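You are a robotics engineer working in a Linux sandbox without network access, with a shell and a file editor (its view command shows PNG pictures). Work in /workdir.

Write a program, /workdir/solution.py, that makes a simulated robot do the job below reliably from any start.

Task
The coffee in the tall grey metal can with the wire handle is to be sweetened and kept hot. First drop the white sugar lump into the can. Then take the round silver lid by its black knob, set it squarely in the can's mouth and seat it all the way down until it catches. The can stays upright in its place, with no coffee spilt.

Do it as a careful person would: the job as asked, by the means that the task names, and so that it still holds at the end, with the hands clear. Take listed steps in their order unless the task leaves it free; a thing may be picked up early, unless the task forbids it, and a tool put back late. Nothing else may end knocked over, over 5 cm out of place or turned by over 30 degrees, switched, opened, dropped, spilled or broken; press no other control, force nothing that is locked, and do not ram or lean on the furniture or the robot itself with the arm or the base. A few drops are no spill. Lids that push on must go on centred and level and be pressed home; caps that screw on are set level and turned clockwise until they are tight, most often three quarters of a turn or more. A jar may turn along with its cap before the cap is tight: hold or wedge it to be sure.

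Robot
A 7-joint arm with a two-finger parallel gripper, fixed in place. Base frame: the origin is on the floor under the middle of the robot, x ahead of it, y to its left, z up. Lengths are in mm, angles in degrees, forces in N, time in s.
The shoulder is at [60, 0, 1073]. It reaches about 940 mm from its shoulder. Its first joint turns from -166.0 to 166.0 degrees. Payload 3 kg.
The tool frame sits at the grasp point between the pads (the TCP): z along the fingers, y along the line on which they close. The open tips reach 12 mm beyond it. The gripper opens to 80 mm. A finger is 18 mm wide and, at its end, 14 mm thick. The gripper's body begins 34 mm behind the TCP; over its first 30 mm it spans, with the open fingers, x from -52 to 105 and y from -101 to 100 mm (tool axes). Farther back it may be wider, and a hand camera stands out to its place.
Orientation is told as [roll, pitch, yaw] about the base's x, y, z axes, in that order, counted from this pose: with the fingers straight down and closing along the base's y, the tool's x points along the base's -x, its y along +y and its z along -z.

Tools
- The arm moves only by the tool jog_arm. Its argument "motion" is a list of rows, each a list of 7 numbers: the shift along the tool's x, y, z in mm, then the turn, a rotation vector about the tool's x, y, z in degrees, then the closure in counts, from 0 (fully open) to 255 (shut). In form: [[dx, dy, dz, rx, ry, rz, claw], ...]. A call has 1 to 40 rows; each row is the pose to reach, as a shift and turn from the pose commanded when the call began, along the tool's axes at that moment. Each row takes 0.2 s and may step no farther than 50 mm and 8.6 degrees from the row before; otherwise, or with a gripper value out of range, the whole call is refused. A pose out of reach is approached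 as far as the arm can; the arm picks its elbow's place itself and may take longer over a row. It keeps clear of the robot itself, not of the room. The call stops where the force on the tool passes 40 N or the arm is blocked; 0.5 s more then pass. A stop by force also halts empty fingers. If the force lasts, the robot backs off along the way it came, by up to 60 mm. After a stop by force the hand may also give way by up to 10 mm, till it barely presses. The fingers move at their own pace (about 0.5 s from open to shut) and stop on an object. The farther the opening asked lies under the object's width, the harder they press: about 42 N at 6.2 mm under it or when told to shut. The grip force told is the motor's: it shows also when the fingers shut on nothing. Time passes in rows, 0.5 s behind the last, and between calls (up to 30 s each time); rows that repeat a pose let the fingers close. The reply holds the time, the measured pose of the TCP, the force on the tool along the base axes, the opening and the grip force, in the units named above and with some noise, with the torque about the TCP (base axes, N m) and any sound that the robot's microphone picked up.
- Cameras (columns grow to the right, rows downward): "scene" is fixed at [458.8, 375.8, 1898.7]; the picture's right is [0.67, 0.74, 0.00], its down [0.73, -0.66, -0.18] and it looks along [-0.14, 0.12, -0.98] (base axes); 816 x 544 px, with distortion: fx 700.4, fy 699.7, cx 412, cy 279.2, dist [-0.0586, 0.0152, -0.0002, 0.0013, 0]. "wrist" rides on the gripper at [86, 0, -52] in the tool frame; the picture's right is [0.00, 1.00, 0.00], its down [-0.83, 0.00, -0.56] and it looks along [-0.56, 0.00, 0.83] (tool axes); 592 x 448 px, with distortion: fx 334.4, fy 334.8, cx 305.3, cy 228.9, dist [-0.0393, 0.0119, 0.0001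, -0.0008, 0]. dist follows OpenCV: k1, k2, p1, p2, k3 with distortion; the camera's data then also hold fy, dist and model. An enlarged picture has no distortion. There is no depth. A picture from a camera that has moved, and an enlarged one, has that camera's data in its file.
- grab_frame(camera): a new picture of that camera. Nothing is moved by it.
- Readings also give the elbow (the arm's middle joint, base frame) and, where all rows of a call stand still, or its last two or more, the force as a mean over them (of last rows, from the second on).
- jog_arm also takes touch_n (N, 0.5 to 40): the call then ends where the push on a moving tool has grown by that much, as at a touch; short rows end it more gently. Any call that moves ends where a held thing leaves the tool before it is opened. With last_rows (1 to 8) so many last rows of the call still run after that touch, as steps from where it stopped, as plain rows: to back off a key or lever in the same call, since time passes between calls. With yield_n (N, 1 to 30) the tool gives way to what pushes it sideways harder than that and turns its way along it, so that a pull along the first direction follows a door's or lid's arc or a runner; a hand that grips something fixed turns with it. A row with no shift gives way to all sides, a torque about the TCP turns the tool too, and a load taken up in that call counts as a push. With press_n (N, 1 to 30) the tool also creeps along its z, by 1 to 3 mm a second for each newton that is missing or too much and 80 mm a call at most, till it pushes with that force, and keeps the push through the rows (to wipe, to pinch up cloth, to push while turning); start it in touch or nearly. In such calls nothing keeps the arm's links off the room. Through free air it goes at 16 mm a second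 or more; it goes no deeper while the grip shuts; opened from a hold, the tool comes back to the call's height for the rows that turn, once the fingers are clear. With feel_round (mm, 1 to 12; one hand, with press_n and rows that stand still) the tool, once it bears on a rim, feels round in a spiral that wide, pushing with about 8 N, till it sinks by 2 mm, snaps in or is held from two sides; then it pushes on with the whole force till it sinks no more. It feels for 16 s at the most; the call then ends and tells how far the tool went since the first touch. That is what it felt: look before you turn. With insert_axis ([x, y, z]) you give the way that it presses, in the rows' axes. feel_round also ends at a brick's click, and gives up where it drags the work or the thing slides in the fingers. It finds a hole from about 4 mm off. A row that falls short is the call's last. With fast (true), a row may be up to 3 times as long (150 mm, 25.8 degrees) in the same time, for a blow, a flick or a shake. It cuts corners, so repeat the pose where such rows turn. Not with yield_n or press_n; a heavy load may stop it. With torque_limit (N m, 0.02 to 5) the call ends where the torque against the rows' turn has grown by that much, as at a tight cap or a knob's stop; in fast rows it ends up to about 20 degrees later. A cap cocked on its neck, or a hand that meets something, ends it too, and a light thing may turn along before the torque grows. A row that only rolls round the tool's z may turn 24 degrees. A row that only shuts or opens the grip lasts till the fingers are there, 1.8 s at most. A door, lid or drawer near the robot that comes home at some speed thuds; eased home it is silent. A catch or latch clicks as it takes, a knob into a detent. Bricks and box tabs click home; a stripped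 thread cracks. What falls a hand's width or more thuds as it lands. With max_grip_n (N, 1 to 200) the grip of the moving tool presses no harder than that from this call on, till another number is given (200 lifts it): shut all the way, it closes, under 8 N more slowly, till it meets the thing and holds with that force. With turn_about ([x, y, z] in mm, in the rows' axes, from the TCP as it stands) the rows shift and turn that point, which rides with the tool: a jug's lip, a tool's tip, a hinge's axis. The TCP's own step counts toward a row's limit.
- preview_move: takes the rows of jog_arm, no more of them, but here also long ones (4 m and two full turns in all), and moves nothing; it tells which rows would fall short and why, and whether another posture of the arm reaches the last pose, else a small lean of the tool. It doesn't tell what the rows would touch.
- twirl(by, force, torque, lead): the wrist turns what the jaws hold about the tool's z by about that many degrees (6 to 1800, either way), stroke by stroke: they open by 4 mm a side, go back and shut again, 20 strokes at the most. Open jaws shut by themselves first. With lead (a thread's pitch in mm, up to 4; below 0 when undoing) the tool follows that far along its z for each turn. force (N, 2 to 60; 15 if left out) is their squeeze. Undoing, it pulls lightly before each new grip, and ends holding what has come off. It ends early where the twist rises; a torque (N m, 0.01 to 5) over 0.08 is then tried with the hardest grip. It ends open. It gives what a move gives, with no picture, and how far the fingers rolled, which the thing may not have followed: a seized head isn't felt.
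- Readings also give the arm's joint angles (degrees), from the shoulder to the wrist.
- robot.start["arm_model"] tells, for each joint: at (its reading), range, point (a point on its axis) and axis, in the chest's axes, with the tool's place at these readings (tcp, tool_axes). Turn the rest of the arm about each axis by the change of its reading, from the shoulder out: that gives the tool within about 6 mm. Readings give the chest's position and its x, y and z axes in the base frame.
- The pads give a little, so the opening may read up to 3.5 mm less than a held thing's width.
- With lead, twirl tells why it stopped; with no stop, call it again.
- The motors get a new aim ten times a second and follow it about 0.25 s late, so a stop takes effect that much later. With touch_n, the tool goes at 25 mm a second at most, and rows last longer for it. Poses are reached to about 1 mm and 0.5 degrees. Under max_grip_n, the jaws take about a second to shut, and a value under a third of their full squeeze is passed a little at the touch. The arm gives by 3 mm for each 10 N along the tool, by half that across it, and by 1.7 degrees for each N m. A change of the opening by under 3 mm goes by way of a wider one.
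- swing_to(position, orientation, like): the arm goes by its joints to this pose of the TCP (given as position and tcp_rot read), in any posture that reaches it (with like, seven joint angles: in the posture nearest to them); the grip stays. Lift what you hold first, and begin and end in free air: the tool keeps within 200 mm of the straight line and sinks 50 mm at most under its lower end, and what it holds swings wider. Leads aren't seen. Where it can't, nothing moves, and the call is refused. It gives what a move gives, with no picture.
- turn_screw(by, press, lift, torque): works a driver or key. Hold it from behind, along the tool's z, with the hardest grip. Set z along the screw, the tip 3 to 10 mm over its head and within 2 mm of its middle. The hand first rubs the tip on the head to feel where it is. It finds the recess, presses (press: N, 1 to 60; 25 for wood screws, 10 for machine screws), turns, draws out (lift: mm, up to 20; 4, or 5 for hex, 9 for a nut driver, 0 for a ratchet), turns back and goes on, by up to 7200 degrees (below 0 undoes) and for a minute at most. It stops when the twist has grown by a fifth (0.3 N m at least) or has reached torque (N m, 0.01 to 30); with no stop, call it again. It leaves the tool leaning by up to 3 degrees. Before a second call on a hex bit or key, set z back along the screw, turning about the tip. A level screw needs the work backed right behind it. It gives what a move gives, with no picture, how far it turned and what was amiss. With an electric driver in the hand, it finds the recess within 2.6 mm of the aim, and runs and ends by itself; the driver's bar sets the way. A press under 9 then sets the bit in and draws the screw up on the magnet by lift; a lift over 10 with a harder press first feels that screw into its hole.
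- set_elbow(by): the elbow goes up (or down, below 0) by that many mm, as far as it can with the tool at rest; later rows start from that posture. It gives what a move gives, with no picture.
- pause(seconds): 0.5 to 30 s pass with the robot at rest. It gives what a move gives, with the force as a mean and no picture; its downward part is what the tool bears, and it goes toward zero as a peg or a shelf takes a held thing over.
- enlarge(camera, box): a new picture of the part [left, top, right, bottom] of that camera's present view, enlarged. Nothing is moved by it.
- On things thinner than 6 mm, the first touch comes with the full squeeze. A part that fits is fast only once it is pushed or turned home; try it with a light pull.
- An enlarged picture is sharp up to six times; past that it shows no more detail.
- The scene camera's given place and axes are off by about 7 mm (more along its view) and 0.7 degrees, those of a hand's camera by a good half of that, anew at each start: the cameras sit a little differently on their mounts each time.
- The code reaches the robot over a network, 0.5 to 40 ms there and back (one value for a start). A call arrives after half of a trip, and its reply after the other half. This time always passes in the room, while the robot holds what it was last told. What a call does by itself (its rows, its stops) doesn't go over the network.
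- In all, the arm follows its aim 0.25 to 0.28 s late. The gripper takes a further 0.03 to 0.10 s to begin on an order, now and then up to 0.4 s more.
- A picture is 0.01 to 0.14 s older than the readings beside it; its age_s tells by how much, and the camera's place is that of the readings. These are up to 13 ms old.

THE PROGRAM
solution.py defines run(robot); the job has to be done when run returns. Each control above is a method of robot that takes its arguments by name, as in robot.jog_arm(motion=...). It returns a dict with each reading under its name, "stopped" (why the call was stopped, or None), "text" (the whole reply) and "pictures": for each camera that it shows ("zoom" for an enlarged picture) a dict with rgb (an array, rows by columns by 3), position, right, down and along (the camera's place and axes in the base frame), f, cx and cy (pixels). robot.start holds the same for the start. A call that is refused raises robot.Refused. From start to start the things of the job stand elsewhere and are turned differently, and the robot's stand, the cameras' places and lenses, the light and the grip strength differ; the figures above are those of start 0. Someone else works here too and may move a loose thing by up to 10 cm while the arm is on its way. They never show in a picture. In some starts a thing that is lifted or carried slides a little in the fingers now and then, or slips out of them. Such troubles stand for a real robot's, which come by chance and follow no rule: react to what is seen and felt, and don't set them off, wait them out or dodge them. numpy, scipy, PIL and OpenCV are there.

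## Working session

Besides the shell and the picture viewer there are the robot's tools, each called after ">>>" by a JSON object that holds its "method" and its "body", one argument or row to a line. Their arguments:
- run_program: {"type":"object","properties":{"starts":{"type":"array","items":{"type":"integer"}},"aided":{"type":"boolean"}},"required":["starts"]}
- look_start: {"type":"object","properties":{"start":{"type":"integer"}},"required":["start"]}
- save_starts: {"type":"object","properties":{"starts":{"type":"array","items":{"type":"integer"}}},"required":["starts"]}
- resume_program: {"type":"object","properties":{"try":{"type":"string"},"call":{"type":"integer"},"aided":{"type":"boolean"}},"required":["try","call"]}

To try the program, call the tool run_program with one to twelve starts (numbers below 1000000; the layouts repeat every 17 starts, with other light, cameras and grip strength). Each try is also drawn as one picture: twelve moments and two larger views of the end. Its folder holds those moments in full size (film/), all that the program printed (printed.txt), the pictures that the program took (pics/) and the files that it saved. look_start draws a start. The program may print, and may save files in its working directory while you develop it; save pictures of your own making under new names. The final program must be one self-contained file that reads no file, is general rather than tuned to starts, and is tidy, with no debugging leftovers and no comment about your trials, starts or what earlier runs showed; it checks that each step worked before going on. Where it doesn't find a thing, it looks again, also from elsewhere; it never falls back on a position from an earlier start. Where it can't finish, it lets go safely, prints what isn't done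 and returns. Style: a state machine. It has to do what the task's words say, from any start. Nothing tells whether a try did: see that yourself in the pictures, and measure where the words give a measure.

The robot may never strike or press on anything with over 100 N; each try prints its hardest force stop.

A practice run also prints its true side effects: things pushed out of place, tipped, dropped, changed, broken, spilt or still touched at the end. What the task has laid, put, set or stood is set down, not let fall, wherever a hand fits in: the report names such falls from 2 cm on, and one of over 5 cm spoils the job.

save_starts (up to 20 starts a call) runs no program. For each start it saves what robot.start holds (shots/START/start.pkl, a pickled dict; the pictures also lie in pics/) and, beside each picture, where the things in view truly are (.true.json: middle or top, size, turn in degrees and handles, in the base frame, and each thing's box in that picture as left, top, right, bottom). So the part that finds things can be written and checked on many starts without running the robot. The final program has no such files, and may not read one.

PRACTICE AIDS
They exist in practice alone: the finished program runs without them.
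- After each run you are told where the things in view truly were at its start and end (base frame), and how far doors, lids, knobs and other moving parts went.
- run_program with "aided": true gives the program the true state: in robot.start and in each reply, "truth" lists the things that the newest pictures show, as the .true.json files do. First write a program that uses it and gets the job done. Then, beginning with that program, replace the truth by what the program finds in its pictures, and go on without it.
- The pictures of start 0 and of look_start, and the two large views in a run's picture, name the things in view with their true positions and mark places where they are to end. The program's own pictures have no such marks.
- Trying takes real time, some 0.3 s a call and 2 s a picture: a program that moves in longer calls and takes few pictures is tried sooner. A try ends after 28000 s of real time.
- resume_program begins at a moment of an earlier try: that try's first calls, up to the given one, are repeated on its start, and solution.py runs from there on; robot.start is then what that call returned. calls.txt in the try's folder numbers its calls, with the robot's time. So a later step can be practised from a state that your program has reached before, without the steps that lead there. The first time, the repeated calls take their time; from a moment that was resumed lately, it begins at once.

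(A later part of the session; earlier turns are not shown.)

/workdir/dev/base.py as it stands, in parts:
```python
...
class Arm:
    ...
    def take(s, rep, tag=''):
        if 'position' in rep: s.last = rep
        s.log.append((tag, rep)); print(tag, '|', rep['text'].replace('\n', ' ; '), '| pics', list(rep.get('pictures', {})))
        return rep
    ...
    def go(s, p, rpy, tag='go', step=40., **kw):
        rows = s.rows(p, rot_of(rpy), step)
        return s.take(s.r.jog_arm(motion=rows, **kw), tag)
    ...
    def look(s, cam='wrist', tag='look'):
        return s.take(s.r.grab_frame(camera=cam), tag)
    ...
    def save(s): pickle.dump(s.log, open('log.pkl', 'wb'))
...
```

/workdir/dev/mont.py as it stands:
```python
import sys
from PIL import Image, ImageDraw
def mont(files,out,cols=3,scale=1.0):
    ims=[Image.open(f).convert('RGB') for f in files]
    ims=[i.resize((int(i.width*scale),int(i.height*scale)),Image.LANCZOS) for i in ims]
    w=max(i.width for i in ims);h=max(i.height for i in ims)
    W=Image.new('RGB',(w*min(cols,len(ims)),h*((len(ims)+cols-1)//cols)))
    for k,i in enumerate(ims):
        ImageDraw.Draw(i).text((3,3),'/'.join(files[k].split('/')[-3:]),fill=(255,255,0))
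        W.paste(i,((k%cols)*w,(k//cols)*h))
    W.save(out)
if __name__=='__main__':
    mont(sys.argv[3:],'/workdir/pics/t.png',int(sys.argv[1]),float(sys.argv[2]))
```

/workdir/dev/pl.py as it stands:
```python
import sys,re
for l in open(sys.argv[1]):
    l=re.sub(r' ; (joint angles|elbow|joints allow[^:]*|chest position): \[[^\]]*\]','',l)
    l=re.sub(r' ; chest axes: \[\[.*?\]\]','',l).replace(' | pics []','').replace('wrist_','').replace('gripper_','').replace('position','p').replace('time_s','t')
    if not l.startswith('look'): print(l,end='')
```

```bash
cd /workdir && python3 dev/pl.py runs/004_start0/printed.txt;  python3 dev/mont.py 4 0.75 $(ls runs/004_start0/pics/*.png | grep -v 000_)
```

```text
high | t: 3.3 ; p: [237.7, 581.9, 999.6] ; tcp_rot: [0.0, -0.1, 40.1] ; force: [-0.2, 0.3, 0.4] ; torque: [-0.02, -0.02, 0.01] ; width: 80.2 ; finger_force: 0.1
above | t: 5.2 ; p: [237.3, 581.6, 910.0] ; tcp_rot: [0.0, 0.1, 40.0] ; force: [-0.2, -0.1, 0.8] ; torque: [0.02, 0.0, -0.02] ; width: 46.0 ; finger_force: 0.0
above2 | t: 5.9 ; p: [238.9, 581.7, 910.0] ; tcp_rot: [0.0, 0.1, 40.0] ; force: [0.5, 0.4, 0.0] ; torque: [-0.01, -0.02, 0.01] ; width: 46.0 ; finger_force: 0.2
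down | t: 8.2 ; p: [237.4, 582.5, 865.6] ; tcp_rot: [0.0, 0.1, 40.0] ; force: [-0.5, 1.2, 0.2] ; torque: [-0.02, 0.0, 0.01] ; width: 46.0 ; finger_force: 0.1
grip | t: 11.4 ; p: [237.1, 582.7, 865.5] ; tcp_rot: [0.0, 0.1, 40.1] ; force: [0.5, -0.5, -0.5] ; mean force: [0.01, -0.16, 0.03] ; torque: [0.01, 0.0, 0.0] ; width: 17.7 ; finger_force: 13.2
up | t: 13.3 ; p: [237.6, 582.7, 1131.6] ; tcp_rot: [0.2, 0.0, 44.9] ; force: [-0.2, 0.2, -0.8] ; torque: [-0.06, 0.01, 0.03] ; width: 17.7 ; finger_force: 13.0
can | t: 15.4 ; p: [524.6, 509.2, 1129.8] ; tcp_rot: [0.0, -0.3, 45.1] ; force: [-0.6, 0.3, 0.7] ; torque: [-0.01, 0.03, 0.03] ; width: 17.7 ; finger_force: 12.9
can2 | t: 16.2 ; p: [522.8, 512.0, 1129.5] ; tcp_rot: [-0.2, 0.1, 44.5] ; force: [-0.9, -0.4, -0.1] ; torque: [0.0, 0.01, -0.03] ; width: 17.7 ; finger_force: 12.1
in | t: 17.7 ; p: [522.1, 511.3, 1065.3] ; tcp_rot: [-0.2, 0.2, 45.0] ; force: [0.0, -0.1, -0.6] ; torque: [-0.03, 0.01, 0.01] ; width: 17.7 ; finger_force: 12.3
grip | t: 18.8 ; p: [522.2, 511.3, 1065.3] ; tcp_rot: [-0.2, 0.2, 45.5] ; force: [-0.3, 0.4, 0.2] ; mean force: [0.27, -0.04, 0.0] ; torque: [-0.03, 0.01, 0.02] ; width: 32.3 ; finger_force: 0.1
out | t: 20.1 ; p: [523.0, 512.3, 1140.5] ; tcp_rot: [0.2, -0.3, 45.0] ; force: [-1.3, 0.8, 0.3] ; torque: [-0.02, -0.02, -0.03] ; width: 32.3 ; finger_force: 0.0
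peek | t: 21.4 ; p: [562.2, 550.5, 1156.8] ; tcp_rot: [-0.2, -0.1, 45.0] ; force: [0.2, 0.6, 0.2] ; torque: [0.01, -0.02, -0.01] ; width: 32.3 ; finger_force: 0.0 ; out of reach, approached as far as the arm can: row 2 (row 2: the arm is stretched; short by 9.0 mm and 0.0 degrees)
lid | t: 23.4 ; p: [353.4, 677.9, 1141.1] ; tcp_rot: [-0.3, -0.2, 44.9] ; force: [1.0, -0.5, 0.6] ; torque: [-0.01, 0.02, 0.01] ; width: 51.6 ; finger_force: 0.0
lid | t: 25.1 ; p: [355.9, 680.6, 920.3] ; tcp_rot: [0.2, 0.1, 45.1] ; force: [-0.6, 0.2, 0.0] ; torque: [0.03, -0.01, 0.02] ; width: 51.6 ; finger_force: 0.1
lid2 | t: 25.8 ; p: [353.8, 678.1, 918.5] ; tcp_rot: [0.2, 0.2, 45.1] ; force: [0.1, 0.3, 0.2] ; torque: [-0.02, 0.01, 0.02] ; width: 51.6 ; finger_force: 0.0
down | t: 28.3 ; p: [353.6, 678.1, 876.3] ; tcp_rot: [-0.1, 0.0, 45.0] ; force: [0.3, -0.2, 0.2] ; torque: [0.03, -0.01, -0.02] ; width: 51.6 ; finger_force: 0.2
grip | t: 29.9 ; p: [353.3, 678.2, 876.3] ; tcp_rot: [0.0, 0.0, 45.0] ; force: [-0.1, 0.0, -0.5] ; mean force: [0.0, -0.07, -0.11] ; torque: [0.0, -0.01, -0.01] ; width: 21.8 ; finger_force: 42.0
up | t: 31.1 ; p: [355.8, 677.6, 899.1] ; tcp_rot: [0.0, 0.1, 45.0] ; force: [0.2, -0.5, -0.2] ; torque: [0.01, 0.01, -0.01] ; width: 21.8 ; finger_force: 41.7
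up | t: 33.8 ; p: [353.7, 677.2, 1151.6] ; tcp_rot: [0.0, 0.0, 45.0] ; force: [-0.1, -0.1, -0.2] ; torque: [0.0, 0.01, -0.02] ; width: 21.8 ; finger_force: 41.6
can | t: 35.5 ; p: [520.8, 509.5, 1148.4] ; tcp_rot: [0.1, 0.0, 45.0] ; force: [0.7, 0.1, -1.0] ; torque: [-0.01, -0.02, 0.02] ; width: 21.8 ; finger_force: 41.3
can | t: 36.2 ; p: [524.2, 513.4, 1119.6] ; tcp_rot: [0.0, -0.1, 45.0] ; force: [0.1, 0.6, -0.1] ; torque: [0.0, -0.01, -0.02] ; width: 21.8 ; finger_force: 41.3
can2 | t: 37.1 ; p: [522.6, 511.6, 1119.9] ; tcp_rot: [0.0, 0.0, 45.0] ; force: [0.4, 0.1, -0.1] ; torque: [0.0, 0.0, 0.0] ; width: 21.8 ; finger_force: 40.7
pause | t: 38.1 ; p: [522.6, 511.7, 1119.9] ; tcp_rot: [0.0, 0.0, 45.0] ; force: [1.1, -0.8, -0.8] ; mean force: [-0.25, 0.01, -0.29] ; torque: [-0.02, 0.01, -0.01] ; width: 21.8 ; finger_force: 40.6
step | t: 39.5 ; p: [522.6, 511.4, 1118.7] ; tcp_rot: [0.0, 0.0, 45.0] ; force: [0.6, 0.5, -0.4] ; mean force: [0.06, -0.12, -0.35] ; torque: [0.06, 0.02, 0.03] ; width: 21.8 ; finger_force: 41.6
step | t: 40.8 ; p: [524.3, 511.8, 1116.6] ; tcp_rot: [0.0, 0.0, 45.0] ; force: [-0.1, 0.5, -0.2] ; mean force: [0.09, 0.08, -0.36] ; torque: [0.01, 0.0, 0.01] ; width: 21.8 ; finger_force: 41.1
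step | t: 42.1 ; p: [524.1, 512.0, 1115.0] ; tcp_rot: [0.0, 0.0, 45.0] ; force: [-0.8, -0.3, -0.8] ; mean force: [0.09, 0.29, -0.28] ; torque: [-0.01, 0.0, -0.01] ; width: 21.8 ; finger_force: 41.1
step | t: 43.4 ; p: [524.1, 512.1, 1112.4] ; tcp_rot: [0.0, 0.0, 45.0] ; force: [-0.3, 0.3, -0.1] ; mean force: [-0.11, -0.09, 0.16] ; torque: [-0.03, -0.03, -0.01] ; width: 21.8 ; finger_force: 41.2
step | t: 44.7 ; p: [523.8, 512.0, 1110.8] ; tcp_rot: [0.0, 0.1, 45.0] ; force: [-1.3, -0.2, 0.2] ; mean force: [-1.55, -0.64, -0.36] ; torque: [-0.02, 0.0, -0.02] ; width: 21.8 ; finger_force: 41.4
step | t: 46.1 ; p: [524.6, 511.8, 1110.6] ; tcp_rot: [0.0, -0.2, 45.0] ; force: [-1.9, -1.4, 2.3] ; mean force: [-2.07, -1.2, 2.57] ; torque: [0.07, -0.01, -0.01] ; width: 21.8 ; finger_force: 40.7
step | t: 47.4 ; p: [523.9, 511.9, 1109.9] ; tcp_rot: [0.0, -0.2, 45.0] ; force: [-2.1, -1.6, 4.3] ; mean force: [-2.11, -1.24, 4.37] ; torque: [0.07, 0.03, -0.01] ; width: 21.8 ; finger_force: 41.3
step | t: 48.7 ; p: [523.8, 512.0, 1109.8] ; tcp_rot: [0.0, -0.3, 45.0] ; force: [-2.4, -0.7, 8.6] ; mean force: [-2.03, -1.49, 7.77] ; torque: [0.02, -0.01, -0.04] ; width: 21.8 ; finger_force: 41.4
step | t: 50.0 ; p: [523.7, 512.0, 1109.7] ; tcp_rot: [0.0, -0.4, 45.0] ; force: [-2.8, -1.3, 11.0] ; mean force: [-1.9, -1.04, 10.68] ; torque: [0.0, 0.03, 0.04] ; width: 21.8 ; finger_force: 41.1
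step | t: 51.3 ; p: [523.5, 512.0, 1108.8] ; tcp_rot: [0.0, -0.3, 45.0] ; force: [-3.6, -3.6, 11.9] ; mean force: [-3.88, -3.8, 11.9] ; torque: [0.05, -0.01, 0.02] ; width: 21.8 ; finger_force: 40.8 ; heard: snap
step | t: 52.7 ; p: [523.2, 511.8, 1108.7] ; tcp_rot: [0.0, -0.5, 45.0] ; force: [-3.4, -4.4, 16.7] ; mean force: [-4.03, -4.44, 15.94] ; torque: [0.0, 0.01, 0.03] ; width: 21.7 ; finger_force: 40.7
step | t: 54.0 ; p: [523.2, 511.9, 1108.7] ; tcp_rot: [0.0, -0.6, 45.0] ; force: [-4.6, -4.9, 20.1] ; mean force: [-3.93, -4.39, 19.17] ; torque: [0.03, 0.01, 0.02] ; width: 21.7 ; finger_force: 40.8
step | t: 55.3 ; p: [523.2, 511.9, 1108.7] ; tcp_rot: [0.0, -0.7, 45.0] ; force: [-4.9, -4.4, 22.4] ; mean force: [-4.51, -4.79, 22.05] ; torque: [0.0, 0.01, 0.01] ; width: 21.7 ; finger_force: 41.0
step | t: 56.6 ; p: [523.3, 512.0, 1108.7] ; tcp_rot: [0.0, -0.8, 45.0] ; force: [-5.0, -5.2, 24.6] ; mean force: [-5.17, -5.13, 25.32] ; torque: [0.02, 0.0, -0.02] ; width: 21.7 ; finger_force: 41.1
grip | t: 58.6 ; p: [523.3, 512.0, 1108.6] ; tcp_rot: [0.0, -0.9, 45.0] ; force: [0.4, -0.2, 0.0] ; mean force: [-0.17, -0.23, -0.03] ; torque: [-0.03, -0.01, 0.01] ; width: 51.6 ; finger_force: 0.1
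up | t: 59.7 ; p: [523.5, 511.8, 1153.9] ; tcp_rot: [-0.1, 0.7, 45.0] ; force: [0.4, -0.4, -0.4] ; torque: [-0.02, 0.01, 0.0] ; width: 51.6 ; finger_force: 0.0
side | t: 61.4 ; p: [464.0, 452.2, 1149.6] ; tcp_rot: [0.0, -39.8, 44.8] ; force: [0.5, 0.2, -0.5] ; torque: [-0.01, -0.01, -0.03] ; width: 51.6 ; finger_force: 0.1
zoom | 2.66 times; it has an f, cx and cy of its own | pics ['zoom']
```

View /workdir/pics/t.png

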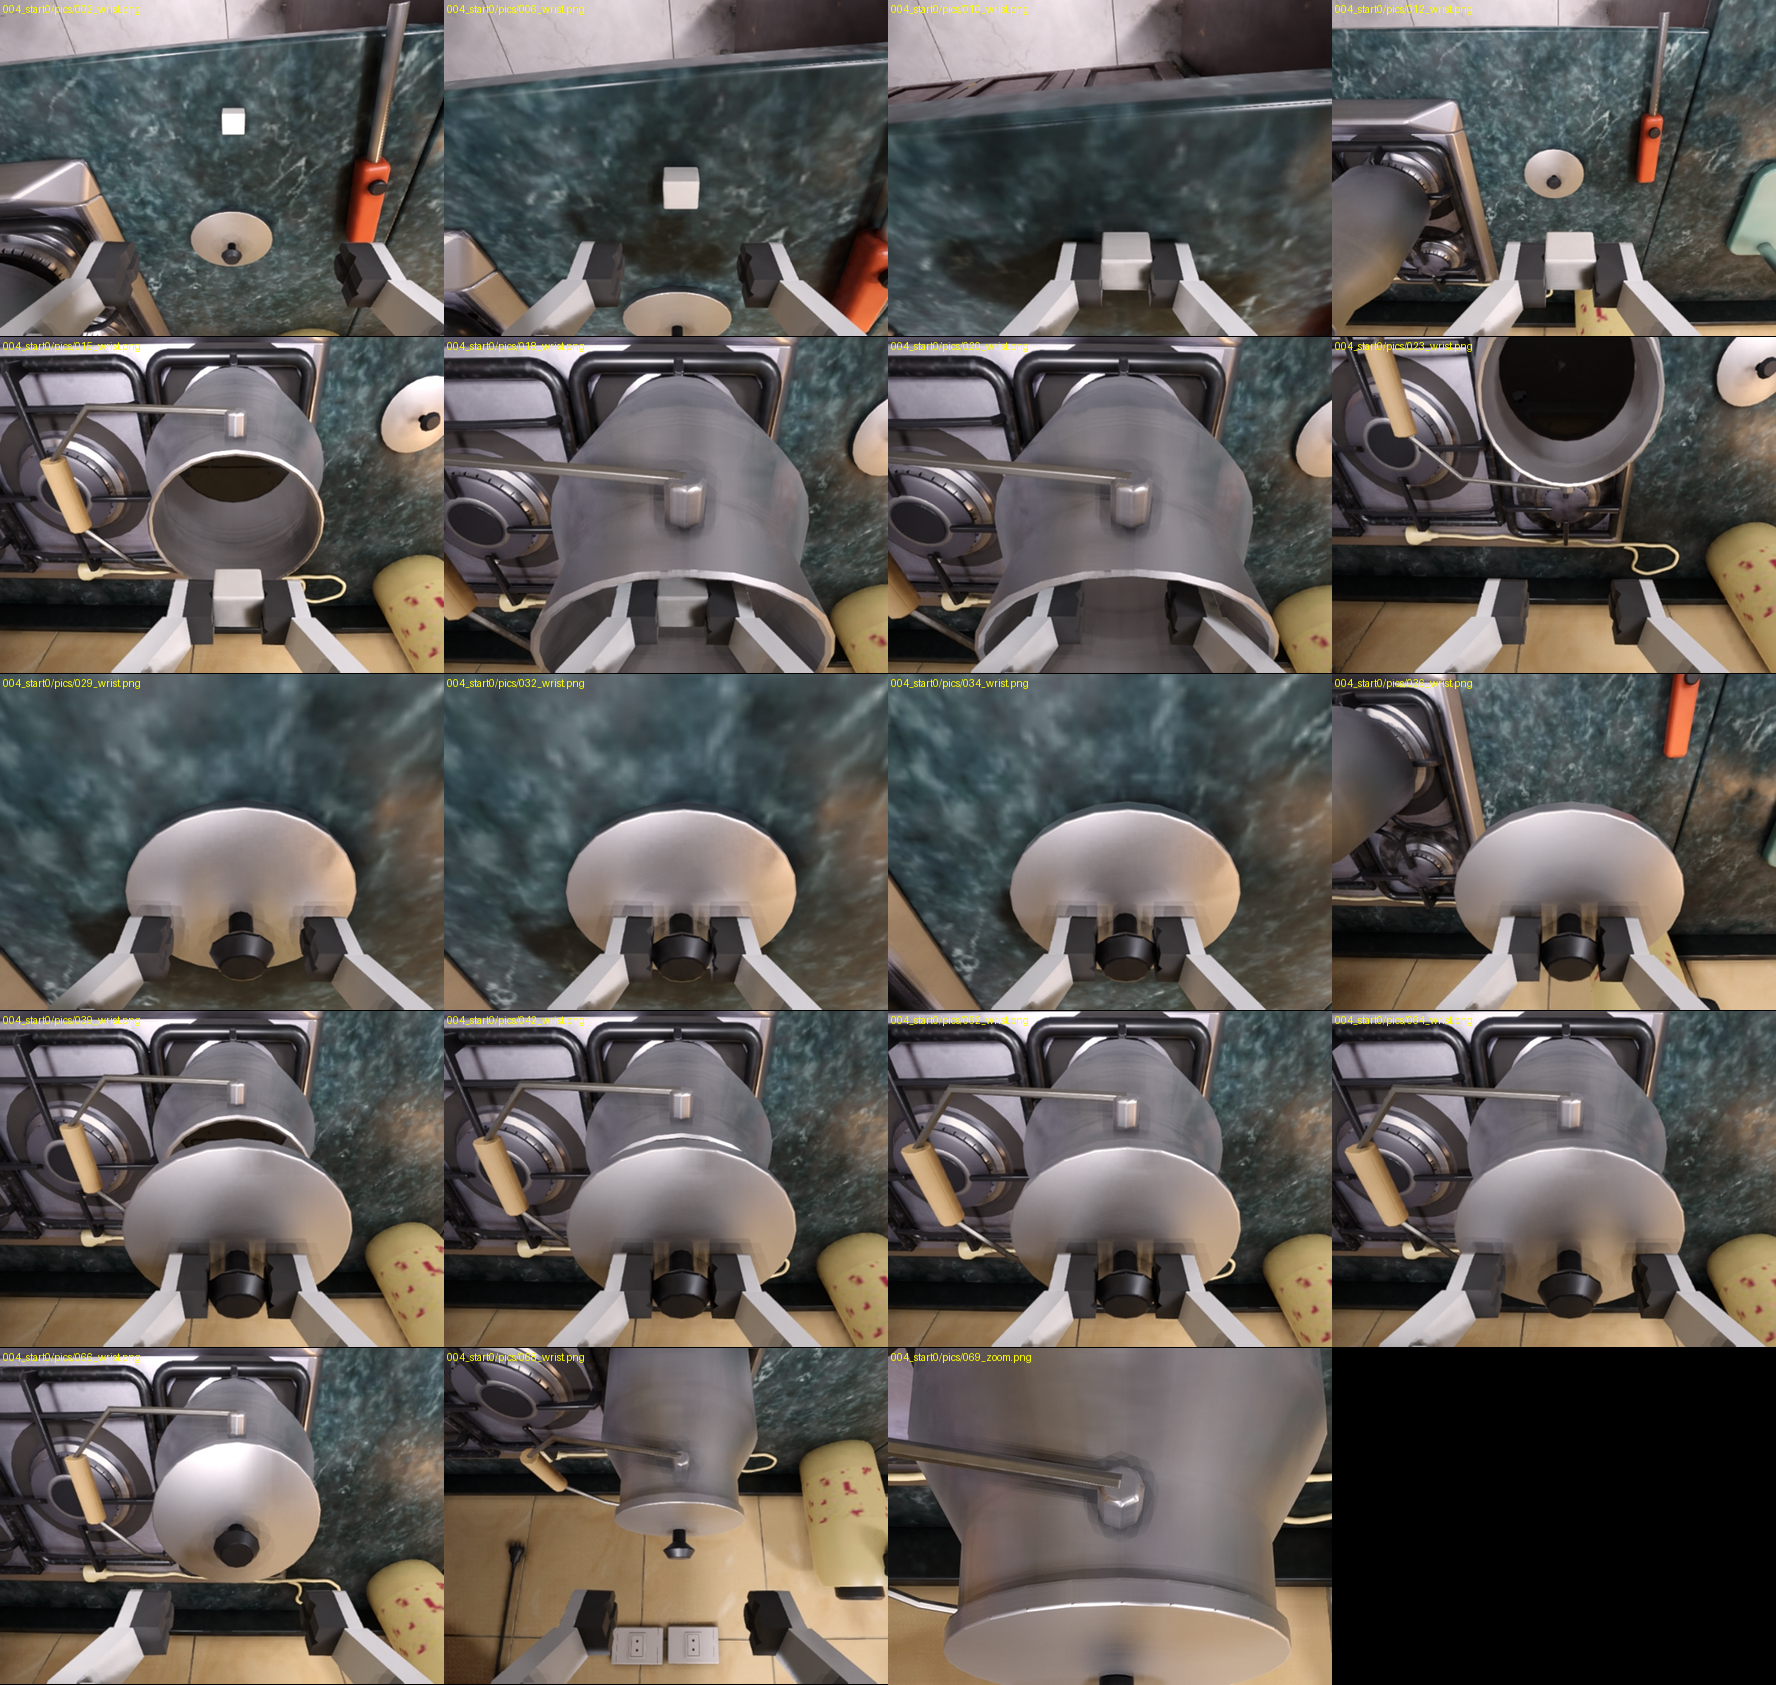

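```bash
cd /workdir && sed -n 28,38p runs/004_start0/calls.txt; cat > dev/ex4.py <<'EOF'
def run(robot):
    a = Arm(robot); a.claw=255
    a.take(robot.pause(seconds=0.5),'pause')
    can = np.array([523., 511.7])
    for off in (8,6,4.5,3.5,2.5,1.5):
        p=can+off*np.array([-.707,.707])
        a.go([*p,1122],[0,0,45],'over'); a.go([*p,1116],[0,0,45],'over')
        a.take(robot.jog_arm(motion=[[0,0,k,0,0,0,255] for k in range(1,10)],touch_n=2),'touch %s'%off)
        r=a.take(robot.jog_arm(motion=[[0,0,0,0,0,0,255]]*15,press_n=20),'press')
        a.take(robot.pause(seconds=0.5),'pause')
        if 'snap' in r['text']: print(r.keys(), r.get('heard')); break
    a.look()
    for k in range(9):
        r=a.take(robot.jog_arm(motion=[[0,0,-1,0,0,0,255]]*3),'pull')
    a.look()
    a.save()
EOF
cat dev/base.py dev/ex4.py > solution.py
```

```text
28 31.1 s jog_arm
29 31.1 s grab_frame
30 33.8 s jog_arm
31 33.8 s grab_frame
32 35.5 s jog_arm
33 35.5 s grab_frame
34 36.2 s jog_arm
35 37.1 s jog_arm
36 37.1 s grab_frame
37 38.1 s pause
38 39.5 s jog_arm
```

>>> {"method": "resume_program", "body": {
  "try": "004_start0",
  "call": 36
}}

```text
start 0: the program ran to its end; ended at 92 s after 37 calls; force stops 0; side effects: milk can lid is still touched; picture: runs/005_start0/film.png
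truly, at the start (base frame, mm): sugar lump middle [238.0, 582.0, 857.0], turned -140.0 degrees; milk can middle [523.0, 512.0, 997.0], turned -135.0 degrees; milk can bail middle [590.0, 445.0, 1048.0], turned to -100.0 degrees (shut -100.0, open 0.0)
truly, at the end (base frame, mm): milk can middle [522.0, 514.0, 997.0], turned -135.0 degrees; milk can lid middle [522.0, 514.0, 1099.0], turned -135.0 degrees; milk can bail middle [589.0, 447.0, 1048.0], turned to -100.0 degrees (shut -100.0, open 0.0); near pan support middle [590.0, 575.0, 890.0], turned -135.0 degrees; medium burner cap middle [648.0, 641.0, 896.0], turned -135.0 degrees; medium ring knob middle [519.0, 335.0, 876.0], turned to 0.0 degrees (shut 0.0, open 170.0); wok burner cap middle [744.0, 416.0, 896.0], turned -135.0 degrees; wok pan support middle [738.0, 412.0, 890.0], turned -135.0 degrees; large ring knob middle [569.0, 285.0, 876.0], turned to 0.0 degrees (shut 0.0, open 170.0); wok ring knob middle [620.0, 234.0, 876.0], turned to 0.0 degrees (shut 0.0, open 170.0); hob cord middle [696.0, 763.0, 864.0]; hob plug middle [879.0, 517.0, 881.0], turned -153.0 degrees; lighter button middle [196.0, 716.0, 876.0], slid to -0.0 (shut 0.0, open 4.0)
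truly, parts that move: milk can bail turns from -100 (shut) to 0 (open) degrees: -100 at the start, -100 to -100 on the way, -100 at the end; lighter button slides from 0 (shut) to 4 (open) mm: -0 at the start, -0 to -0 on the way, -0 at the end; medium ring knob turns from 0 (shut) to 170 (open) degrees: 0 at the start, 0 to 0 on the way, 0 at the end; crockery cupboard right drawer slides from 0 (shut) to 359 (open) mm: 0 at the start, 0 to 0 on the way, 0 at the end; large ring knob turns from 0 (shut) to 170 (open) degrees: 0 at the start, 0 to 0 on the way, 0 at the end; pot cupboard left door turns from 0 (shut) to 100 (open) degrees: 0 at the start, 0 to 0 on the way, 0 at the end; wok ring knob turns from 0 (shut) to 170 (open) degrees: 0 at the start, 0 to 0 on the way, 0 at the end; simmer ring knob turns from 0 (shut) to 170 (open) degrees: 0 at the start, 0 to 0 on the way, 0 at the end
21.5, 513.7, 1108.8] ; tcp_rot: [0.0, -0.5, 44.9] ; wrist_force: [3.7, 1.0, 11.7] ; mean force: [3.35, 1.19, 11.21] ; wrist_torque: [0.03, 0.0, -0.02] ; gripper_width: 21.5 ; finger_force: 40.5 ; joint angles: [42.0, 25.2, 7.8, 78.6, -3.5, 76.0, 5.1] ; elbow: [207.4, 148.6, 1324.7] ; joints allow a turn about the tool's z of: [120.0, -220.0] ; chest position: [-0.1, -0.2, 1072.9] ; chest axes: [[1.0, 0.0, 0.0001], [0.0, 1.0, 0.0002], [-0.0001, -0.0002, 1.0]] | pics []
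pull | time_s: 88.6 ; position: [521.5, 513.6, 1108.8] ; tcp_rot: [0.0, -0.4, 44.9] ; wrist_force: [3.0, 1.3, 12.2] ; mean force: [3.52, 1.08, 11.3] ; wrist_torque: [0.01, -0.02, 0.0] ; gripper_width: 21.5 ; finger_force: 40.7 ; joint angles: [42.0, 25.2, 7.8, 78.5, -3.5, 76.1, 5.1] ; elbow: [207.4, 148.6, 1324.7] ; joints allow a turn about the tool's z of: [120.0, -220.0] ; chest position: [-0.1, -0.2, 1072.9] ; chest axes: [[1.0, 0.0, 0.0001], [0.0, 1.0, 0.0002], [-0.0001, -0.0002, 1.0]] | pics []
pull | time_s: 89.7 ; position: [521.5, 513.6, 1108.8] ; tcp_rot: [0.0, -0.4, 44.9] ; wrist_force: [2.9, 2.3, 10.1] ; mean force: [2.82, 2.4, 9.62] ; wrist_torque: [0.07, -0.04, -0.05] ; gripper_width: 21.5 ; finger_force: 40.5 ; joint angles: [42.0, 25.2, 7.8, 78.5, -3.4, 76.2, 5.0] ; elbow: [207.4, 148.6, 1324.7] ; joints allow a turn about the tool's z of: [120.0, -220.0] ; chest position: [-0.1, -0.1, 1072.9] ; chest axes: [[1.0, 0.0, 0.0001], [0.0, 1.0, 0.0001], [-0.0001, -0.0001, 1.0]] | pics []
pull | time_s: 90.9 ; position: [521.4, 513.6, 1108.8] ; tcp_rot: [0.0, -0.3, 44.9] ; wrist_force: [2.0, 2.9, 6.9] ; mean force: [2.94, 2.67, 6.77] ; wrist_torque: [0.02, -0.03, -0.04] ; gripper_width: 21.5 ; finger_force: 40.3 ; joint angles: [42.0, 25.2, 7.9, 78.4, -3.4, 76.3, 5.0] ; elbow: [207.4, 148.6, 1324.7] ; joints allow a turn about the tool's z of: [120.0, -220.0] ; chest position: [-0.0, -0.0, 1072.9] ; chest axes: [[1.0, 0.0, 0.0], [0.0, 1.0, 0.0], [0.0, 0.0, 1.0]] | pics []
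pull | time_s: 92.0 ; position: [521.3, 513.5, 1108.8] ; tcp_rot: [0.0, -0.2, 44.9] ; wrist_force: [2.9, 3.0, 4.1] ; mean force: [3.1, 3.0, 4.83] ; wrist_torque: [0.04, -0.01, -0.02] ; gripper_width: 21.5 ; finger_force: 40.6 ; joint angles: [42.0, 25.3, 7.9, 78.3, -3.5, 76.4, 5.0] ; elbow: [207.4, 148.6, 1324.7] ; joints allow a turn about the tool's z of: [120.0, -220.0] ; chest position: [-0.0, -0.0, 1072.9] ; chest axes: [[1.0, 0.0, 0.0], [0.0, 1.0, 0.0], [0.0, 0.0, 1.0]] | pics []
look | taken | pics ['wrist']
```

```bash
cd /workdir && python3 dev/pl.py runs/005_start0/printed.txt | grep -v ^over | sed 's/; finger_force.*\(; heard\)/\1/' | cut -c1-330
```

```text
pause | t: 38.1 ; p: [522.7, 511.6, 1120.0] ; tcp_rot: [0.0, 0.0, 45.0] ; force: [0.0, 0.2, 0.3] ; mean force: [0.09, 0.12, -0.34] ; torque: [0.0, 0.03, 0.02] ; width: 21.6 ; finger_force: 41.3
touch 8 | t: 41.9 ; p: [519.4, 518.1, 1108.2] ; tcp_rot: [0.0, 0.0, 45.0] ; force: [0.9, 0.4, 0.2] ; torque: [0.02, 0.02, -0.02] ; width: 21.6 ; finger_force: 41.4
press | t: 45.4 ; p: [519.5, 518.1, 1108.2] ; tcp_rot: [0.0, -0.7, 45.0] ; force: [-2.1, -2.1, 19.0] ; mean force: [-1.53, -1.45, 18.18] ; torque: [0.02, 0.0, 0.01] ; width: 21.5 ; finger_force: 41.6
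pause | t: 46.4 ; p: [519.5, 518.2, 1108.2] ; tcp_rot: [0.0, -0.7, 45.0] ; force: [-0.5, -1.7, 18.3] ; mean force: [-1.61, -1.68, 19.12] ; torque: [0.05, 0.02, -0.01] ; width: 21.5 ; finger_force: 41.2
touch 6 | t: 52.3 ; p: [518.7, 516.2, 1108.3] ; tcp_rot: [0.0, 0.1, 45.0] ; force: [1.2, 0.4, 0.7] ; torque: [-0.04, 0.02, -0.03] ; width: 21.5 ; finger_force: 40.7 ; stopped in row 9: the force on the tool changed by as much as was asked; the commanded pose now lies on the row's line, as far along as the tool got
press | t: 55.8 ; p: [518.6, 516.4, 1108.3] ; tcp_rot: [0.0, -0.7, 44.9] ; force: [-0.2, -2.3, 20.2] ; mean force: [0.15, -2.32, 18.13] ; torque: [0.01, -0.01, 0.0] ; width: 21.5 ; finger_force: 40.6
pause | t: 56.8 ; p: [518.7, 516.4, 1108.3] ; tcp_rot: [0.0, -0.7, 44.9] ; force: [-0.2, -2.7, 20.7] ; mean force: [-0.49, -2.99, 20.74] ; torque: [0.01, -0.02, -0.03] ; width: 21.5 ; finger_force: 40.3
touch 4.5 | t: 60.9 ; p: [519.7, 515.7, 1108.3] ; tcp_rot: [0.0, 0.2, 45.0] ; force: [0.7, -0.9, 0.6] ; torque: [0.03, -0.02, -0.01] ; width: 21.5 ; finger_force: 40.3 ; stopped in row 9: the force on the tool changed by as much as was asked; the commanded pose now lies on the row's line, as far along as the tool got
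press | t: 64.4 ; p: [519.8, 515.9, 1108.3] ; tcp_rot: [0.0, -0.5, 45.0] ; force: [-1.2, -1.7, 18.9] ; mean force: [-0.88, -1.21, 18.05] ; torque: [0.01, 0.01, 0.03] ; width: 21.5 ; finger_force: 40.9
pause | t: 65.4 ; p: [519.8, 515.9, 1108.3] ; tcp_rot: [0.0, -0.5, 45.0] ; force: [-1.2, -1.3, 18.9] ; mean force: [-1.27, -1.51, 19.27] ; torque: [-0.01, 0.0, -0.03] ; width: 21.5 ; finger_force: 40.7
touch 3.5 | t: 69.2 ; p: [521.5, 514.8, 1108.7] ; tcp_rot: [0.4, 0.0, 45.0] ; force: [0.2, -0.7, 0.4] ; torque: [0.01, -0.03, 0.02] ; width: 21.5 ; finger_force: 41.4 ; stopped in row 9: the force on the tool changed by as much as was asked; the commanded pose now lies on the row's line, as far along as the tool got
press | t: 72.7 ; p: [521.5, 515.0, 1108.3] ; tcp_rot: [0.1, -0.8, 45.0] ; force: [-1.3, -1.1, 20.5] ; mean force: [-1.26, -1.02, 18.02] ; torque: [-0.07, -0.08, -0.03] ; width: 21.5 ; finger_force: 40.9
pause | t: 73.7 ; p: [521.5, 515.1, 1108.3] ; tcp_rot: [0.1, -0.8, 45.0] ; force: [-1.1, -2.5, 21.0] ; mean force: [-1.7, -1.67, 20.78] ; torque: [-0.06, -0.03, -0.01] ; width: 21.5 ; finger_force: 40.3
touch 2.5 | t: 77.4 ; p: [520.9, 513.4, 1110.1] ; tcp_rot: [0.0, 0.2, 45.0] ; force: [0.9, -0.1, 1.3] ; torque: [0.01, -0.01, -0.01] ; width: 21.5 ; finger_force: 40.5 ; stopped in row 8: the force on the tool changed by as much as was asked; the commanded pose now lies on the row's line, as far along as the tool got
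press | t: 80.9 ; p: [521.6, 513.7, 1108.8] ; tcp_rot: [0.0, -0.8, 44.9] ; force: [1.8, 0.1, 20.2] ; mean force: [2.81, 0.41, 17.71] ; torque: [0.05, 0.03, 0.04] ; width: 21.5 ; heard: snap
pause | t: 81.9 ; p: [521.6, 513.7, 1108.7] ; tcp_rot: [0.0, -0.8, 44.9] ; force: [2.5, 0.3, 19.3] ; mean force: [2.46, -0.32, 20.44] ; torque: [0.03, 0.0, 0.01] ; width: 21.5 ; finger_force: 40.7
dict_keys(['stopped', 'text', 't', 'p', 'tcp_rot', 'force', 'mean force', 'torque', 'width', 'finger_force', 'joint angles', 'elbow', "joints allow a turn about the tool's z of", 'chest p', 'chest axes', 'heard', 'pictures']) snap
pull | t: 83.0 ; p: [521.6, 513.7, 1108.7] ; tcp_rot: [0.0, -0.8, 44.9] ; force: [3.0, -0.1, 19.2] ; mean force: [2.61, 0.0, 18.71] ; torque: [0.03, -0.01, -0.03] ; width: 21.5 ; finger_force: 40.9
pull | t: 84.1 ; p: [521.6, 513.7, 1108.7] ; tcp_rot: [0.0, -0.7, 44.9] ; force: [1.7, 0.6, 18.0] ; mean force: [1.95, 1.31, 17.58] ; torque: [0.0, -0.03, -0.04] ; width: 21.5 ; finger_force: 40.7
pull | t: 85.3 ; p: [521.6, 513.7, 1108.8] ; tcp_rot: [0.0, -0.7, 44.9] ; force: [3.0, -0.1, 15.9] ; mean force: [2.88, 0.01, 15.63] ; torque: [-0.01, -0.03, 0.03] ; width: 21.5 ; finger_force: 41.0
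pull | t: 86.4 ; p: [521.6, 513.7, 1108.8] ; tcp_rot: [0.0, -0.6, 44.9] ; force: [3.1, 2.2, 14.7] ; mean force: [3.54, 0.87, 14.34] ; torque: [0.02, 0.02, 0.01] ; width: 21.5 ; finger_force: 41.0
pull | t: 87.5 ; p: [521.5, 513.7, 1108.8] ; tcp_rot: [0.0, -0.5, 44.9] ; force: [3.7, 1.0, 11.7] ; mean force: [3.35, 1.19, 11.21] ; torque: [0.03, 0.0, -0.02] ; width: 21.5 ; finger_force: 40.5
pull | t: 88.6 ; p: [521.5, 513.6, 1108.8] ; tcp_rot: [0.0, -0.4, 44.9] ; force: [3.0, 1.3, 12.2] ; mean force: [3.52, 1.08, 11.3] ; torque: [0.01, -0.02, 0.0] ; width: 21.5 ; finger_force: 40.7
pull | t: 89.7 ; p: [521.5, 513.6, 1108.8] ; tcp_rot: [0.0, -0.4, 44.9] ; force: [2.9, 2.3, 10.1] ; mean force: [2.82, 2.4, 9.62] ; torque: [0.07, -0.04, -0.05] ; width: 21.5 ; finger_force: 40.5
pull | t: 90.9 ; p: [521.4, 513.6, 1108.8] ; tcp_rot: [0.0, -0.3, 44.9] ; force: [2.0, 2.9, 6.9] ; mean force: [2.94, 2.67, 6.77] ; torque: [0.02, -0.03, -0.04] ; width: 21.5 ; finger_force: 40.3
pull | t: 92.0 ; p: [521.3, 513.5, 1108.8] ; tcp_rot: [0.0, -0.2, 44.9] ; force: [2.9, 3.0, 4.1] ; mean force: [3.1, 3.0, 4.83] ; torque: [0.04, -0.01, -0.02] ; width: 21.5 ; finger_force: 40.6
```

```bash
cd /workdir && tail -2 runs/005_start0/calls.txt; cat > dev/ex5.py <<'EOF'
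def run(robot):
    a = Arm(robot); a.claw=255
    a.take(robot.pause(seconds=0.5),'pause')
    for k in range(16):
        r=a.take(robot.jog_arm(motion=[[0,0,-1,0,0,0,255]]*3),'pull')
    a.look()
    a.save()
EOF
cat dev/base.py dev/ex5.py > solution.py
```

```text
72 92.0 s jog_arm
73 92.0 s grab_frame
```

>>> {"method": "resume_program", "body": {
  "try": "005_start0",
  "call": 73
}}

```text
start 0: the program ran to its end; ended at 111 s after 18 calls; force stops 0; side effects: milk can lid is still touched; picture: runs/006_start0/film.png
truly, at the start (base frame, mm): sugar lump middle [238.0, 582.0, 857.0], turned -140.0 degrees; milk can middle [523.0, 512.0, 997.0], turned -135.0 degrees; milk can bail middle [590.0, 445.0, 1048.0], turned to -100.0 degrees (shut -100.0, open 0.0)
truly, at the end (base frame, mm): milk can middle [521.0, 514.0, 997.0], turned -135.0 degrees; milk can lid middle [521.0, 514.0, 1110.0], turned -135.0 degrees; milk can bail middle [589.0, 447.0, 1048.0], turned to -100.0 degrees (shut -100.0, open 0.0); near pan support middle [590.0, 575.0, 890.0], turned -135.0 degrees; medium burner cap middle [648.0, 641.0, 896.0], turned -135.0 degrees; medium ring knob middle [519.0, 335.0, 876.0], turned to 0.0 degrees (shut 0.0, open 170.0); wok burner cap middle [744.0, 416.0, 896.0], turned -135.0 degrees; wok pan support middle [738.0, 412.0, 890.0], turned -135.0 degrees; large ring knob middle [569.0, 285.0, 876.0], turned to 0.0 degrees (shut 0.0, open 170.0); wok ring knob middle [620.0, 234.0, 876.0], turned to 0.0 degrees (shut 0.0, open 170.0); hob cord middle [696.0, 763.0, 864.0]; hob plug middle [879.0, 517.0, 881.0], turned -153.0 degrees
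truly, parts that move: milk can bail turns from -100 (shut) to 0 (open) degrees: -100 at the start, -100 to -100 on the way, -100 at the end; medium ring knob turns from 0 (shut) to 170 (open) degrees: 0 at the start, 0 to 0 on the way, 0 at the end; large ring knob turns from 0 (shut) to 170 (open) degrees: 0 at the start, 0 to 0 on the way, 0 at the end; wok ring knob turns from 0 (shut) to 170 (open) degrees: 0 at the start, 0 to 0 on the way, 0 at the end; lighter button slides from 0 (shut) to 4 (open) mm: -0 at the start, -0 to -0 on the way, -0 at the end
ull | time_s: 106.5 ; position: [520.8, 513.3, 1117.5] ; tcp_rot: [0.0, 0.0, 44.9] ; wrist_force: [-1.0, -0.3, -0.3] ; mean force: [-0.18, 0.23, -0.2] ; wrist_torque: [0.0, 0.01, 0.0] ; gripper_width: 21.5 ; finger_force: 40.7 ; joint angles: [42.0, 25.4, 7.9, 76.8, -3.4, 78.0, 5.0] ; elbow: [206.9, 149.8, 1323.7] ; joints allow a turn about the tool's z of: [120.0, -220.0] ; chest position: [-0.0, -0.0, 1072.9] ; chest axes: [[1.0, 0.0, 0.0], [0.0, 1.0, 0.0], [0.0, 0.0, 1.0]] | pics []
pull | time_s: 107.6 ; position: [521.1, 513.0, 1118.5] ; tcp_rot: [0.0, 0.0, 44.9] ; wrist_force: [0.3, -0.2, -0.5] ; mean force: [-0.33, -0.07, -0.47] ; wrist_torque: [0.0, -0.01, -0.01] ; gripper_width: 21.5 ; finger_force: 40.5 ; joint angles: [42.1, 25.4, 7.9, 76.7, -3.4, 78.2, 5.0] ; elbow: [206.9, 149.8, 1323.7] ; joints allow a turn about the tool's z of: [120.0, -220.0] ; chest position: [-0.0, -0.0, 1072.9] ; chest axes: [[1.0, 0.0, 0.0], [0.0, 1.0, 0.0], [0.0, 0.0, 1.0]] | pics []
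pull | time_s: 108.7 ; position: [521.0, 513.3, 1119.3] ; tcp_rot: [0.0, 0.0, 44.9] ; wrist_force: [-0.3, 0.3, 0.4] ; mean force: [0.02, 0.01, -0.36] ; wrist_torque: [-0.01, 0.0, 0.0] ; gripper_width: 21.5 ; finger_force: 40.5 ; joint angles: [42.1, 25.4, 7.9, 76.6, -3.4, 78.3, 5.0] ; elbow: [206.9, 149.8, 1323.7] ; joints allow a turn about the tool's z of: [120.0, -220.0] ; chest position: [-0.0, -0.0, 1072.9] ; chest axes: [[1.0, 0.0, 0.0], [0.0, 1.0, 0.0], [0.0, 0.0, 1.0]] | pics []
pull | time_s: 109.8 ; position: [521.0, 513.3, 1119.2] ; tcp_rot: [0.0, 0.0, 44.9] ; wrist_force: [-0.5, -0.3, 0.0] ; mean force: [-0.28, -0.04, -0.46] ; wrist_torque: [0.0, 0.0, -0.02] ; gripper_width: 21.5 ; finger_force: 40.1 ; joint angles: [42.1, 25.4, 7.9, 76.6, -3.4, 78.3, 5.0] ; elbow: [206.9, 149.8, 1323.7] ; joints allow a turn about the tool's z of: [120.0, -220.0] ; chest position: [-0.0, -0.0, 1072.9] ; chest axes: [[1.0, 0.0, 0.0], [0.0, 1.0, 0.0], [0.0, 0.0, 1.0]] | pics []
pull | time_s: 110.9 ; position: [520.3, 514.0, 1120.5] ; tcp_rot: [0.0, 0.0, 44.9] ; wrist_force: [0.6, -0.5, 0.0] ; mean force: [-0.07, -0.07, -0.18] ; wrist_torque: [0.0, 0.0, -0.01] ; gripper_width: 21.5 ; finger_force: 40.8 ; joint angles: [42.1, 25.4, 8.0, 76.4, -3.5, 78.5, 5.1] ; elbow: [206.9, 149.8, 1323.7] ; joints allow a turn about the tool's z of: [120.0, -220.0] ; chest position: [-0.0, -0.0, 1072.9] ; chest axes: [[1.0, 0.0, 0.0], [0.0, 1.0, 0.0], [0.0, 0.0, 1.0]] | pics []
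look | taken | pics ['wrist']
```

>>> {"method": "save_starts", "body": {
  "starts": [17,18,19,20,21,22,23,24,25,26,27,28,29,30,31,32,33,34,35,36]
}}

```text
shots/17: start.pkl, pics/000_scene.true.json, pics/000_wrist.true.json
shots/18: start.pkl, pics/000_scene.true.json, pics/000_wrist.true.json
shots/19: start.pkl, pics/000_scene.true.json, pics/000_wrist.true.json
shots/20: start.pkl, pics/000_scene.true.json, pics/000_wrist.true.json
shots/21: start.pkl, pics/000_scene.true.json, pics/000_wrist.true.json
shots/22: start.pkl, pics/000_scene.true.json, pics/000_wrist.true.json
shots/23: start.pkl, pics/000_scene.true.json, pics/000_wrist.true.json
shots/24: start.pkl, pics/000_scene.true.json, pics/000_wrist.true.json
shots/25: start.pkl, pics/000_scene.true.json, pics/000_wrist.true.json
shots/26: start.pkl, pics/000_scene.true.json, pics/000_wrist.true.json
shots/27: start.pkl, pics/000_scene.true.json, pics/000_wrist.true.json
shots/28: start.pkl, pics/000_scene.true.json, pics/000_wrist.true.json
shots/29: start.pkl, pics/000_scene.true.json, pics/000_wrist.true.json
shots/30: start.pkl, pics/000_scene.true.json, pics/000_wrist.true.json
shots/31: start.pkl, pics/000_scene.true.json, pics/000_wrist.true.json
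shots/32: start.pkl, pics/000_scene.true.json, pics/000_wrist.true.json
shots/33: start.pkl, pics/000_scene.true.json, pics/000_wrist.true.json
shots/34: start.pkl, pics/000_scene.true.json, pics/000_wrist.true.json
shots/35: start.pkl, pics/000_scene.true.json, pics/000_wrist.true.json
shots/36: start.pkl, pics/000_scene.true.json, pics/000_wrist.true.json
```

>>> {"method": "save_starts", "body": {
  "starts": [37,38,39,40,41,42,43,44,45,46,47,48,49,50,51,52,53,54,55,56]
}}

```text
shots/37: start.pkl, pics/000_scene.true.json, pics/000_wrist.true.json
shots/38: start.pkl, pics/000_scene.true.json, pics/000_wrist.true.json
shots/39: start.pkl, pics/000_scene.true.json, pics/000_wrist.true.json
shots/40: start.pkl, pics/000_scene.true.json, pics/000_wrist.true.json
shots/41: start.pkl, pics/000_scene.true.json, pics/000_wrist.true.json
shots/42: start.pkl, pics/000_scene.true.json, pics/000_wrist.true.json
shots/43: start.pkl, pics/000_scene.true.json, pics/000_wrist.true.json
shots/44: start.pkl, pics/000_scene.true.json, pics/000_wrist.true.json
shots/45: start.pkl, pics/000_scene.true.json, pics/000_wrist.true.json
shots/46: start.pkl, pics/000_scene.true.json, pics/000_wrist.true.json
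shots/47: start.pkl, pics/000_scene.true.json, pics/000_wrist.true.json
shots/48: start.pkl, pics/000_scene.true.json, pics/000_wrist.true.json
shots/49: start.pkl, pics/000_scene.true.json, pics/000_wrist.true.json
shots/50: start.pkl, pics/000_scene.true.json, pics/000_wrist.true.json
shots/51: start.pkl, pics/000_scene.true.json, pics/000_wrist.true.json
shots/52: start.pkl, pics/000_scene.true.json, pics/000_wrist.true.json
shots/53: start.pkl, pics/000_scene.true.json, pics/000_wrist.true.json
shots/54: start.pkl, pics/000_scene.true.json, pics/000_wrist.true.json
shots/55: start.pkl, pics/000_scene.true.json, pics/000_wrist.true.json
shots/56: start.pkl, pics/000_scene.true.json, pics/000_wrist.true.json
```

```bash
cd /workdir && python3 dev/pl.py runs/006_start0/printed.txt | head -8| sed 's/; finger_force.*\(; heard\)/\1/' | cut -c1-330; python3 -c "
import pickle,json,numpy as np
from PIL import Image
for i in range(17,57):
    s=pickle.load(open(f'shots/{i}/start.pkl','rb'))
    t=json.load(open(f'shots/{i}/pics/000_scene.true.json'))['things']
    p=s['pictures']['scene']
    print(i,i%17,s['position'],p['position'],p['f'],[x['centre'][:2] for x in t[:2]], int(p['rgb'].mean()),int(s['pictures']['wrist']['rgb'].mean()))
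" | sort -k2,2n | head -16
```

```text
pause | t: 93.0 ; p: [521.1, 513.5, 1108.9] ; tcp_rot: [0.0, -0.2, 45.0] ; force: [3.0, 3.2, 4.9] ; mean force: [2.67, 3.05, 5.26] ; torque: [0.01, -0.03, 0.0] ; width: 21.5 ; finger_force: 40.8
pull | t: 94.1 ; p: [521.2, 513.6, 1108.9] ; tcp_rot: [0.0, -0.1, 45.0] ; force: [0.6, 0.5, 3.7] ; mean force: [0.79, 0.34, 3.45] ; torque: [0.01, -0.01, 0.01] ; width: 21.5 ; finger_force: 40.1
pull | t: 95.2 ; p: [521.2, 513.6, 1108.9] ; tcp_rot: [0.0, -0.1, 45.0] ; force: [0.6, 0.9, 4.2] ; mean force: [0.66, 0.42, 3.58] ; torque: [0.0, 0.03, -0.01] ; width: 21.5 ; finger_force: 40.4
pull | t: 96.4 ; p: [521.2, 513.6, 1108.9] ; tcp_rot: [0.0, 0.0, 45.0] ; force: [0.1, 0.3, 2.0] ; mean force: [0.42, 0.22, 2.5] ; torque: [0.02, -0.02, 0.0] ; width: 21.5 ; finger_force: 41.0
pull | t: 97.5 ; p: [521.2, 513.6, 1108.9] ; tcp_rot: [0.0, 0.0, 45.0] ; force: [-0.5, -0.5, 0.4] ; mean force: [-0.23, 0.15, 0.6] ; torque: [0.01, 0.0, 0.01] ; width: 21.5 ; finger_force: 41.3
pull | t: 98.6 ; p: [520.8, 513.1, 1108.9] ; tcp_rot: [0.0, 0.0, 44.9] ; force: [2.1, 1.0, -2.8] ; mean force: [1.11, 1.17, -1.58] ; torque: [0.04, 0.02, 0.0] ; width: 21.5 ; finger_force: 40.9
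pull | t: 99.7 ; p: [520.9, 513.2, 1108.9] ; tcp_rot: [0.0, 0.1, 44.9] ; force: [-0.2, 0.0, -6.3] ; mean force: [0.06, 0.68, -4.91] ; torque: [0.01, -0.01, -0.03] ; width: 21.5 ; finger_force: 41.2
pull | t: 100.8 ; p: [521.0, 513.3, 1112.0] ; tcp_rot: [0.0, 0.0, 44.9] ; force: [0.6, 0.4, -0.8] ; mean force: [0.0, 0.19, -0.24] ; torque: [0.01, 0.02, 0.01] ; width: 21.5 ; heard: pop
17 0 [132.3, 404.0, 1328.6] [ 390.7  371.8 1906.3] 700.4 [[238.0, 582.0], [523.0, 512.0]] 108 102
34 0 [-1.6, 447.3, 1269.6] [ 362.4  338.1 1914. ] 700.4 [[238.0, 582.0], [523.0, 512.0]] 105 89
51 0 [13.2, 485.0, 1313.8] [ 514.3  267.1 1866. ] 687.2 [[238.0, 582.0], [523.0, 512.0]] 111 102
18 1 [157.1, 362.3, 1381.1] [ 420.   316.9 1880.4] 700.4 [[262.0, 503.0], [453.0, 512.0]] 105 119
35 1 [410.4, 112.5, 1383.1] [ 465.6  270.1 1937.5] 700.4 [[262.0, 503.0], [453.0, 512.0]] 89 87
52 1 [375.4, 298.0, 1393.3] [ 263.9  383.6 1900.3] 659.3 [[262.0, 504.0], [452.0, 512.0]] 98 90
19 2 [331.1, 332.9, 1321.1] [ 551.7  636.7 1844.4] 700.4 [[175.0, 669.0], [453.0, 512.0]] 118 107
36 2 [88.6, 400.6, 1379.1] [ 251.   444.7 1907.8] 672.1 [[175.0, 669.0], [453.0, 512.0]] 99 100
53 2 [322.3, 316.3, 1290.8] [ 545.2  650.4 1844.3] 700.4 [[175.0, 669.0], [452.0, 512.0]] 91 96
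20 3 [165.7, 468.2, 1310.9] [ 309.6  308.9 1891.5] 700.4 [[276.0, 564.0], [523.0, 512.0]] 104 130
37 3 [120.4, 525.7, 1324.3] [ 395.3  503.8 1912.5] 700.4 [[276.0, 564.0], [523.0, 512.0]] 112 107
54 3 [339.7, 346.4, 1376.2] [ 441.8  472.3 1901.2] 700.4 [[276.0, 564.0], [523.0, 512.0]] 100 98
21 4 [431.3, 93.8, 1379.9] [ 532.5  559.  1933.6] 700.4 [[458.0, 631.0], [523.0, 441.0]] 104 108
38 4 [296.3, 270.1, 1306.2] [ 623.5  580.  1874.9] 700.4 [[458.0, 631.0], [523.0, 441.0]] 111 147
55 4 [343.1, 280.9, 1357.4] [ 412.   527.9 1909.5] 700.4 [[458.0, 631.0], [523.0, 441.0]] 111 116
22 5 [126.2, 392.2, 1358.0] [ 329.1  608.  1895.7] 700.4 [[314.0, 506.0], [523.0, 512.0]] 87 93
```

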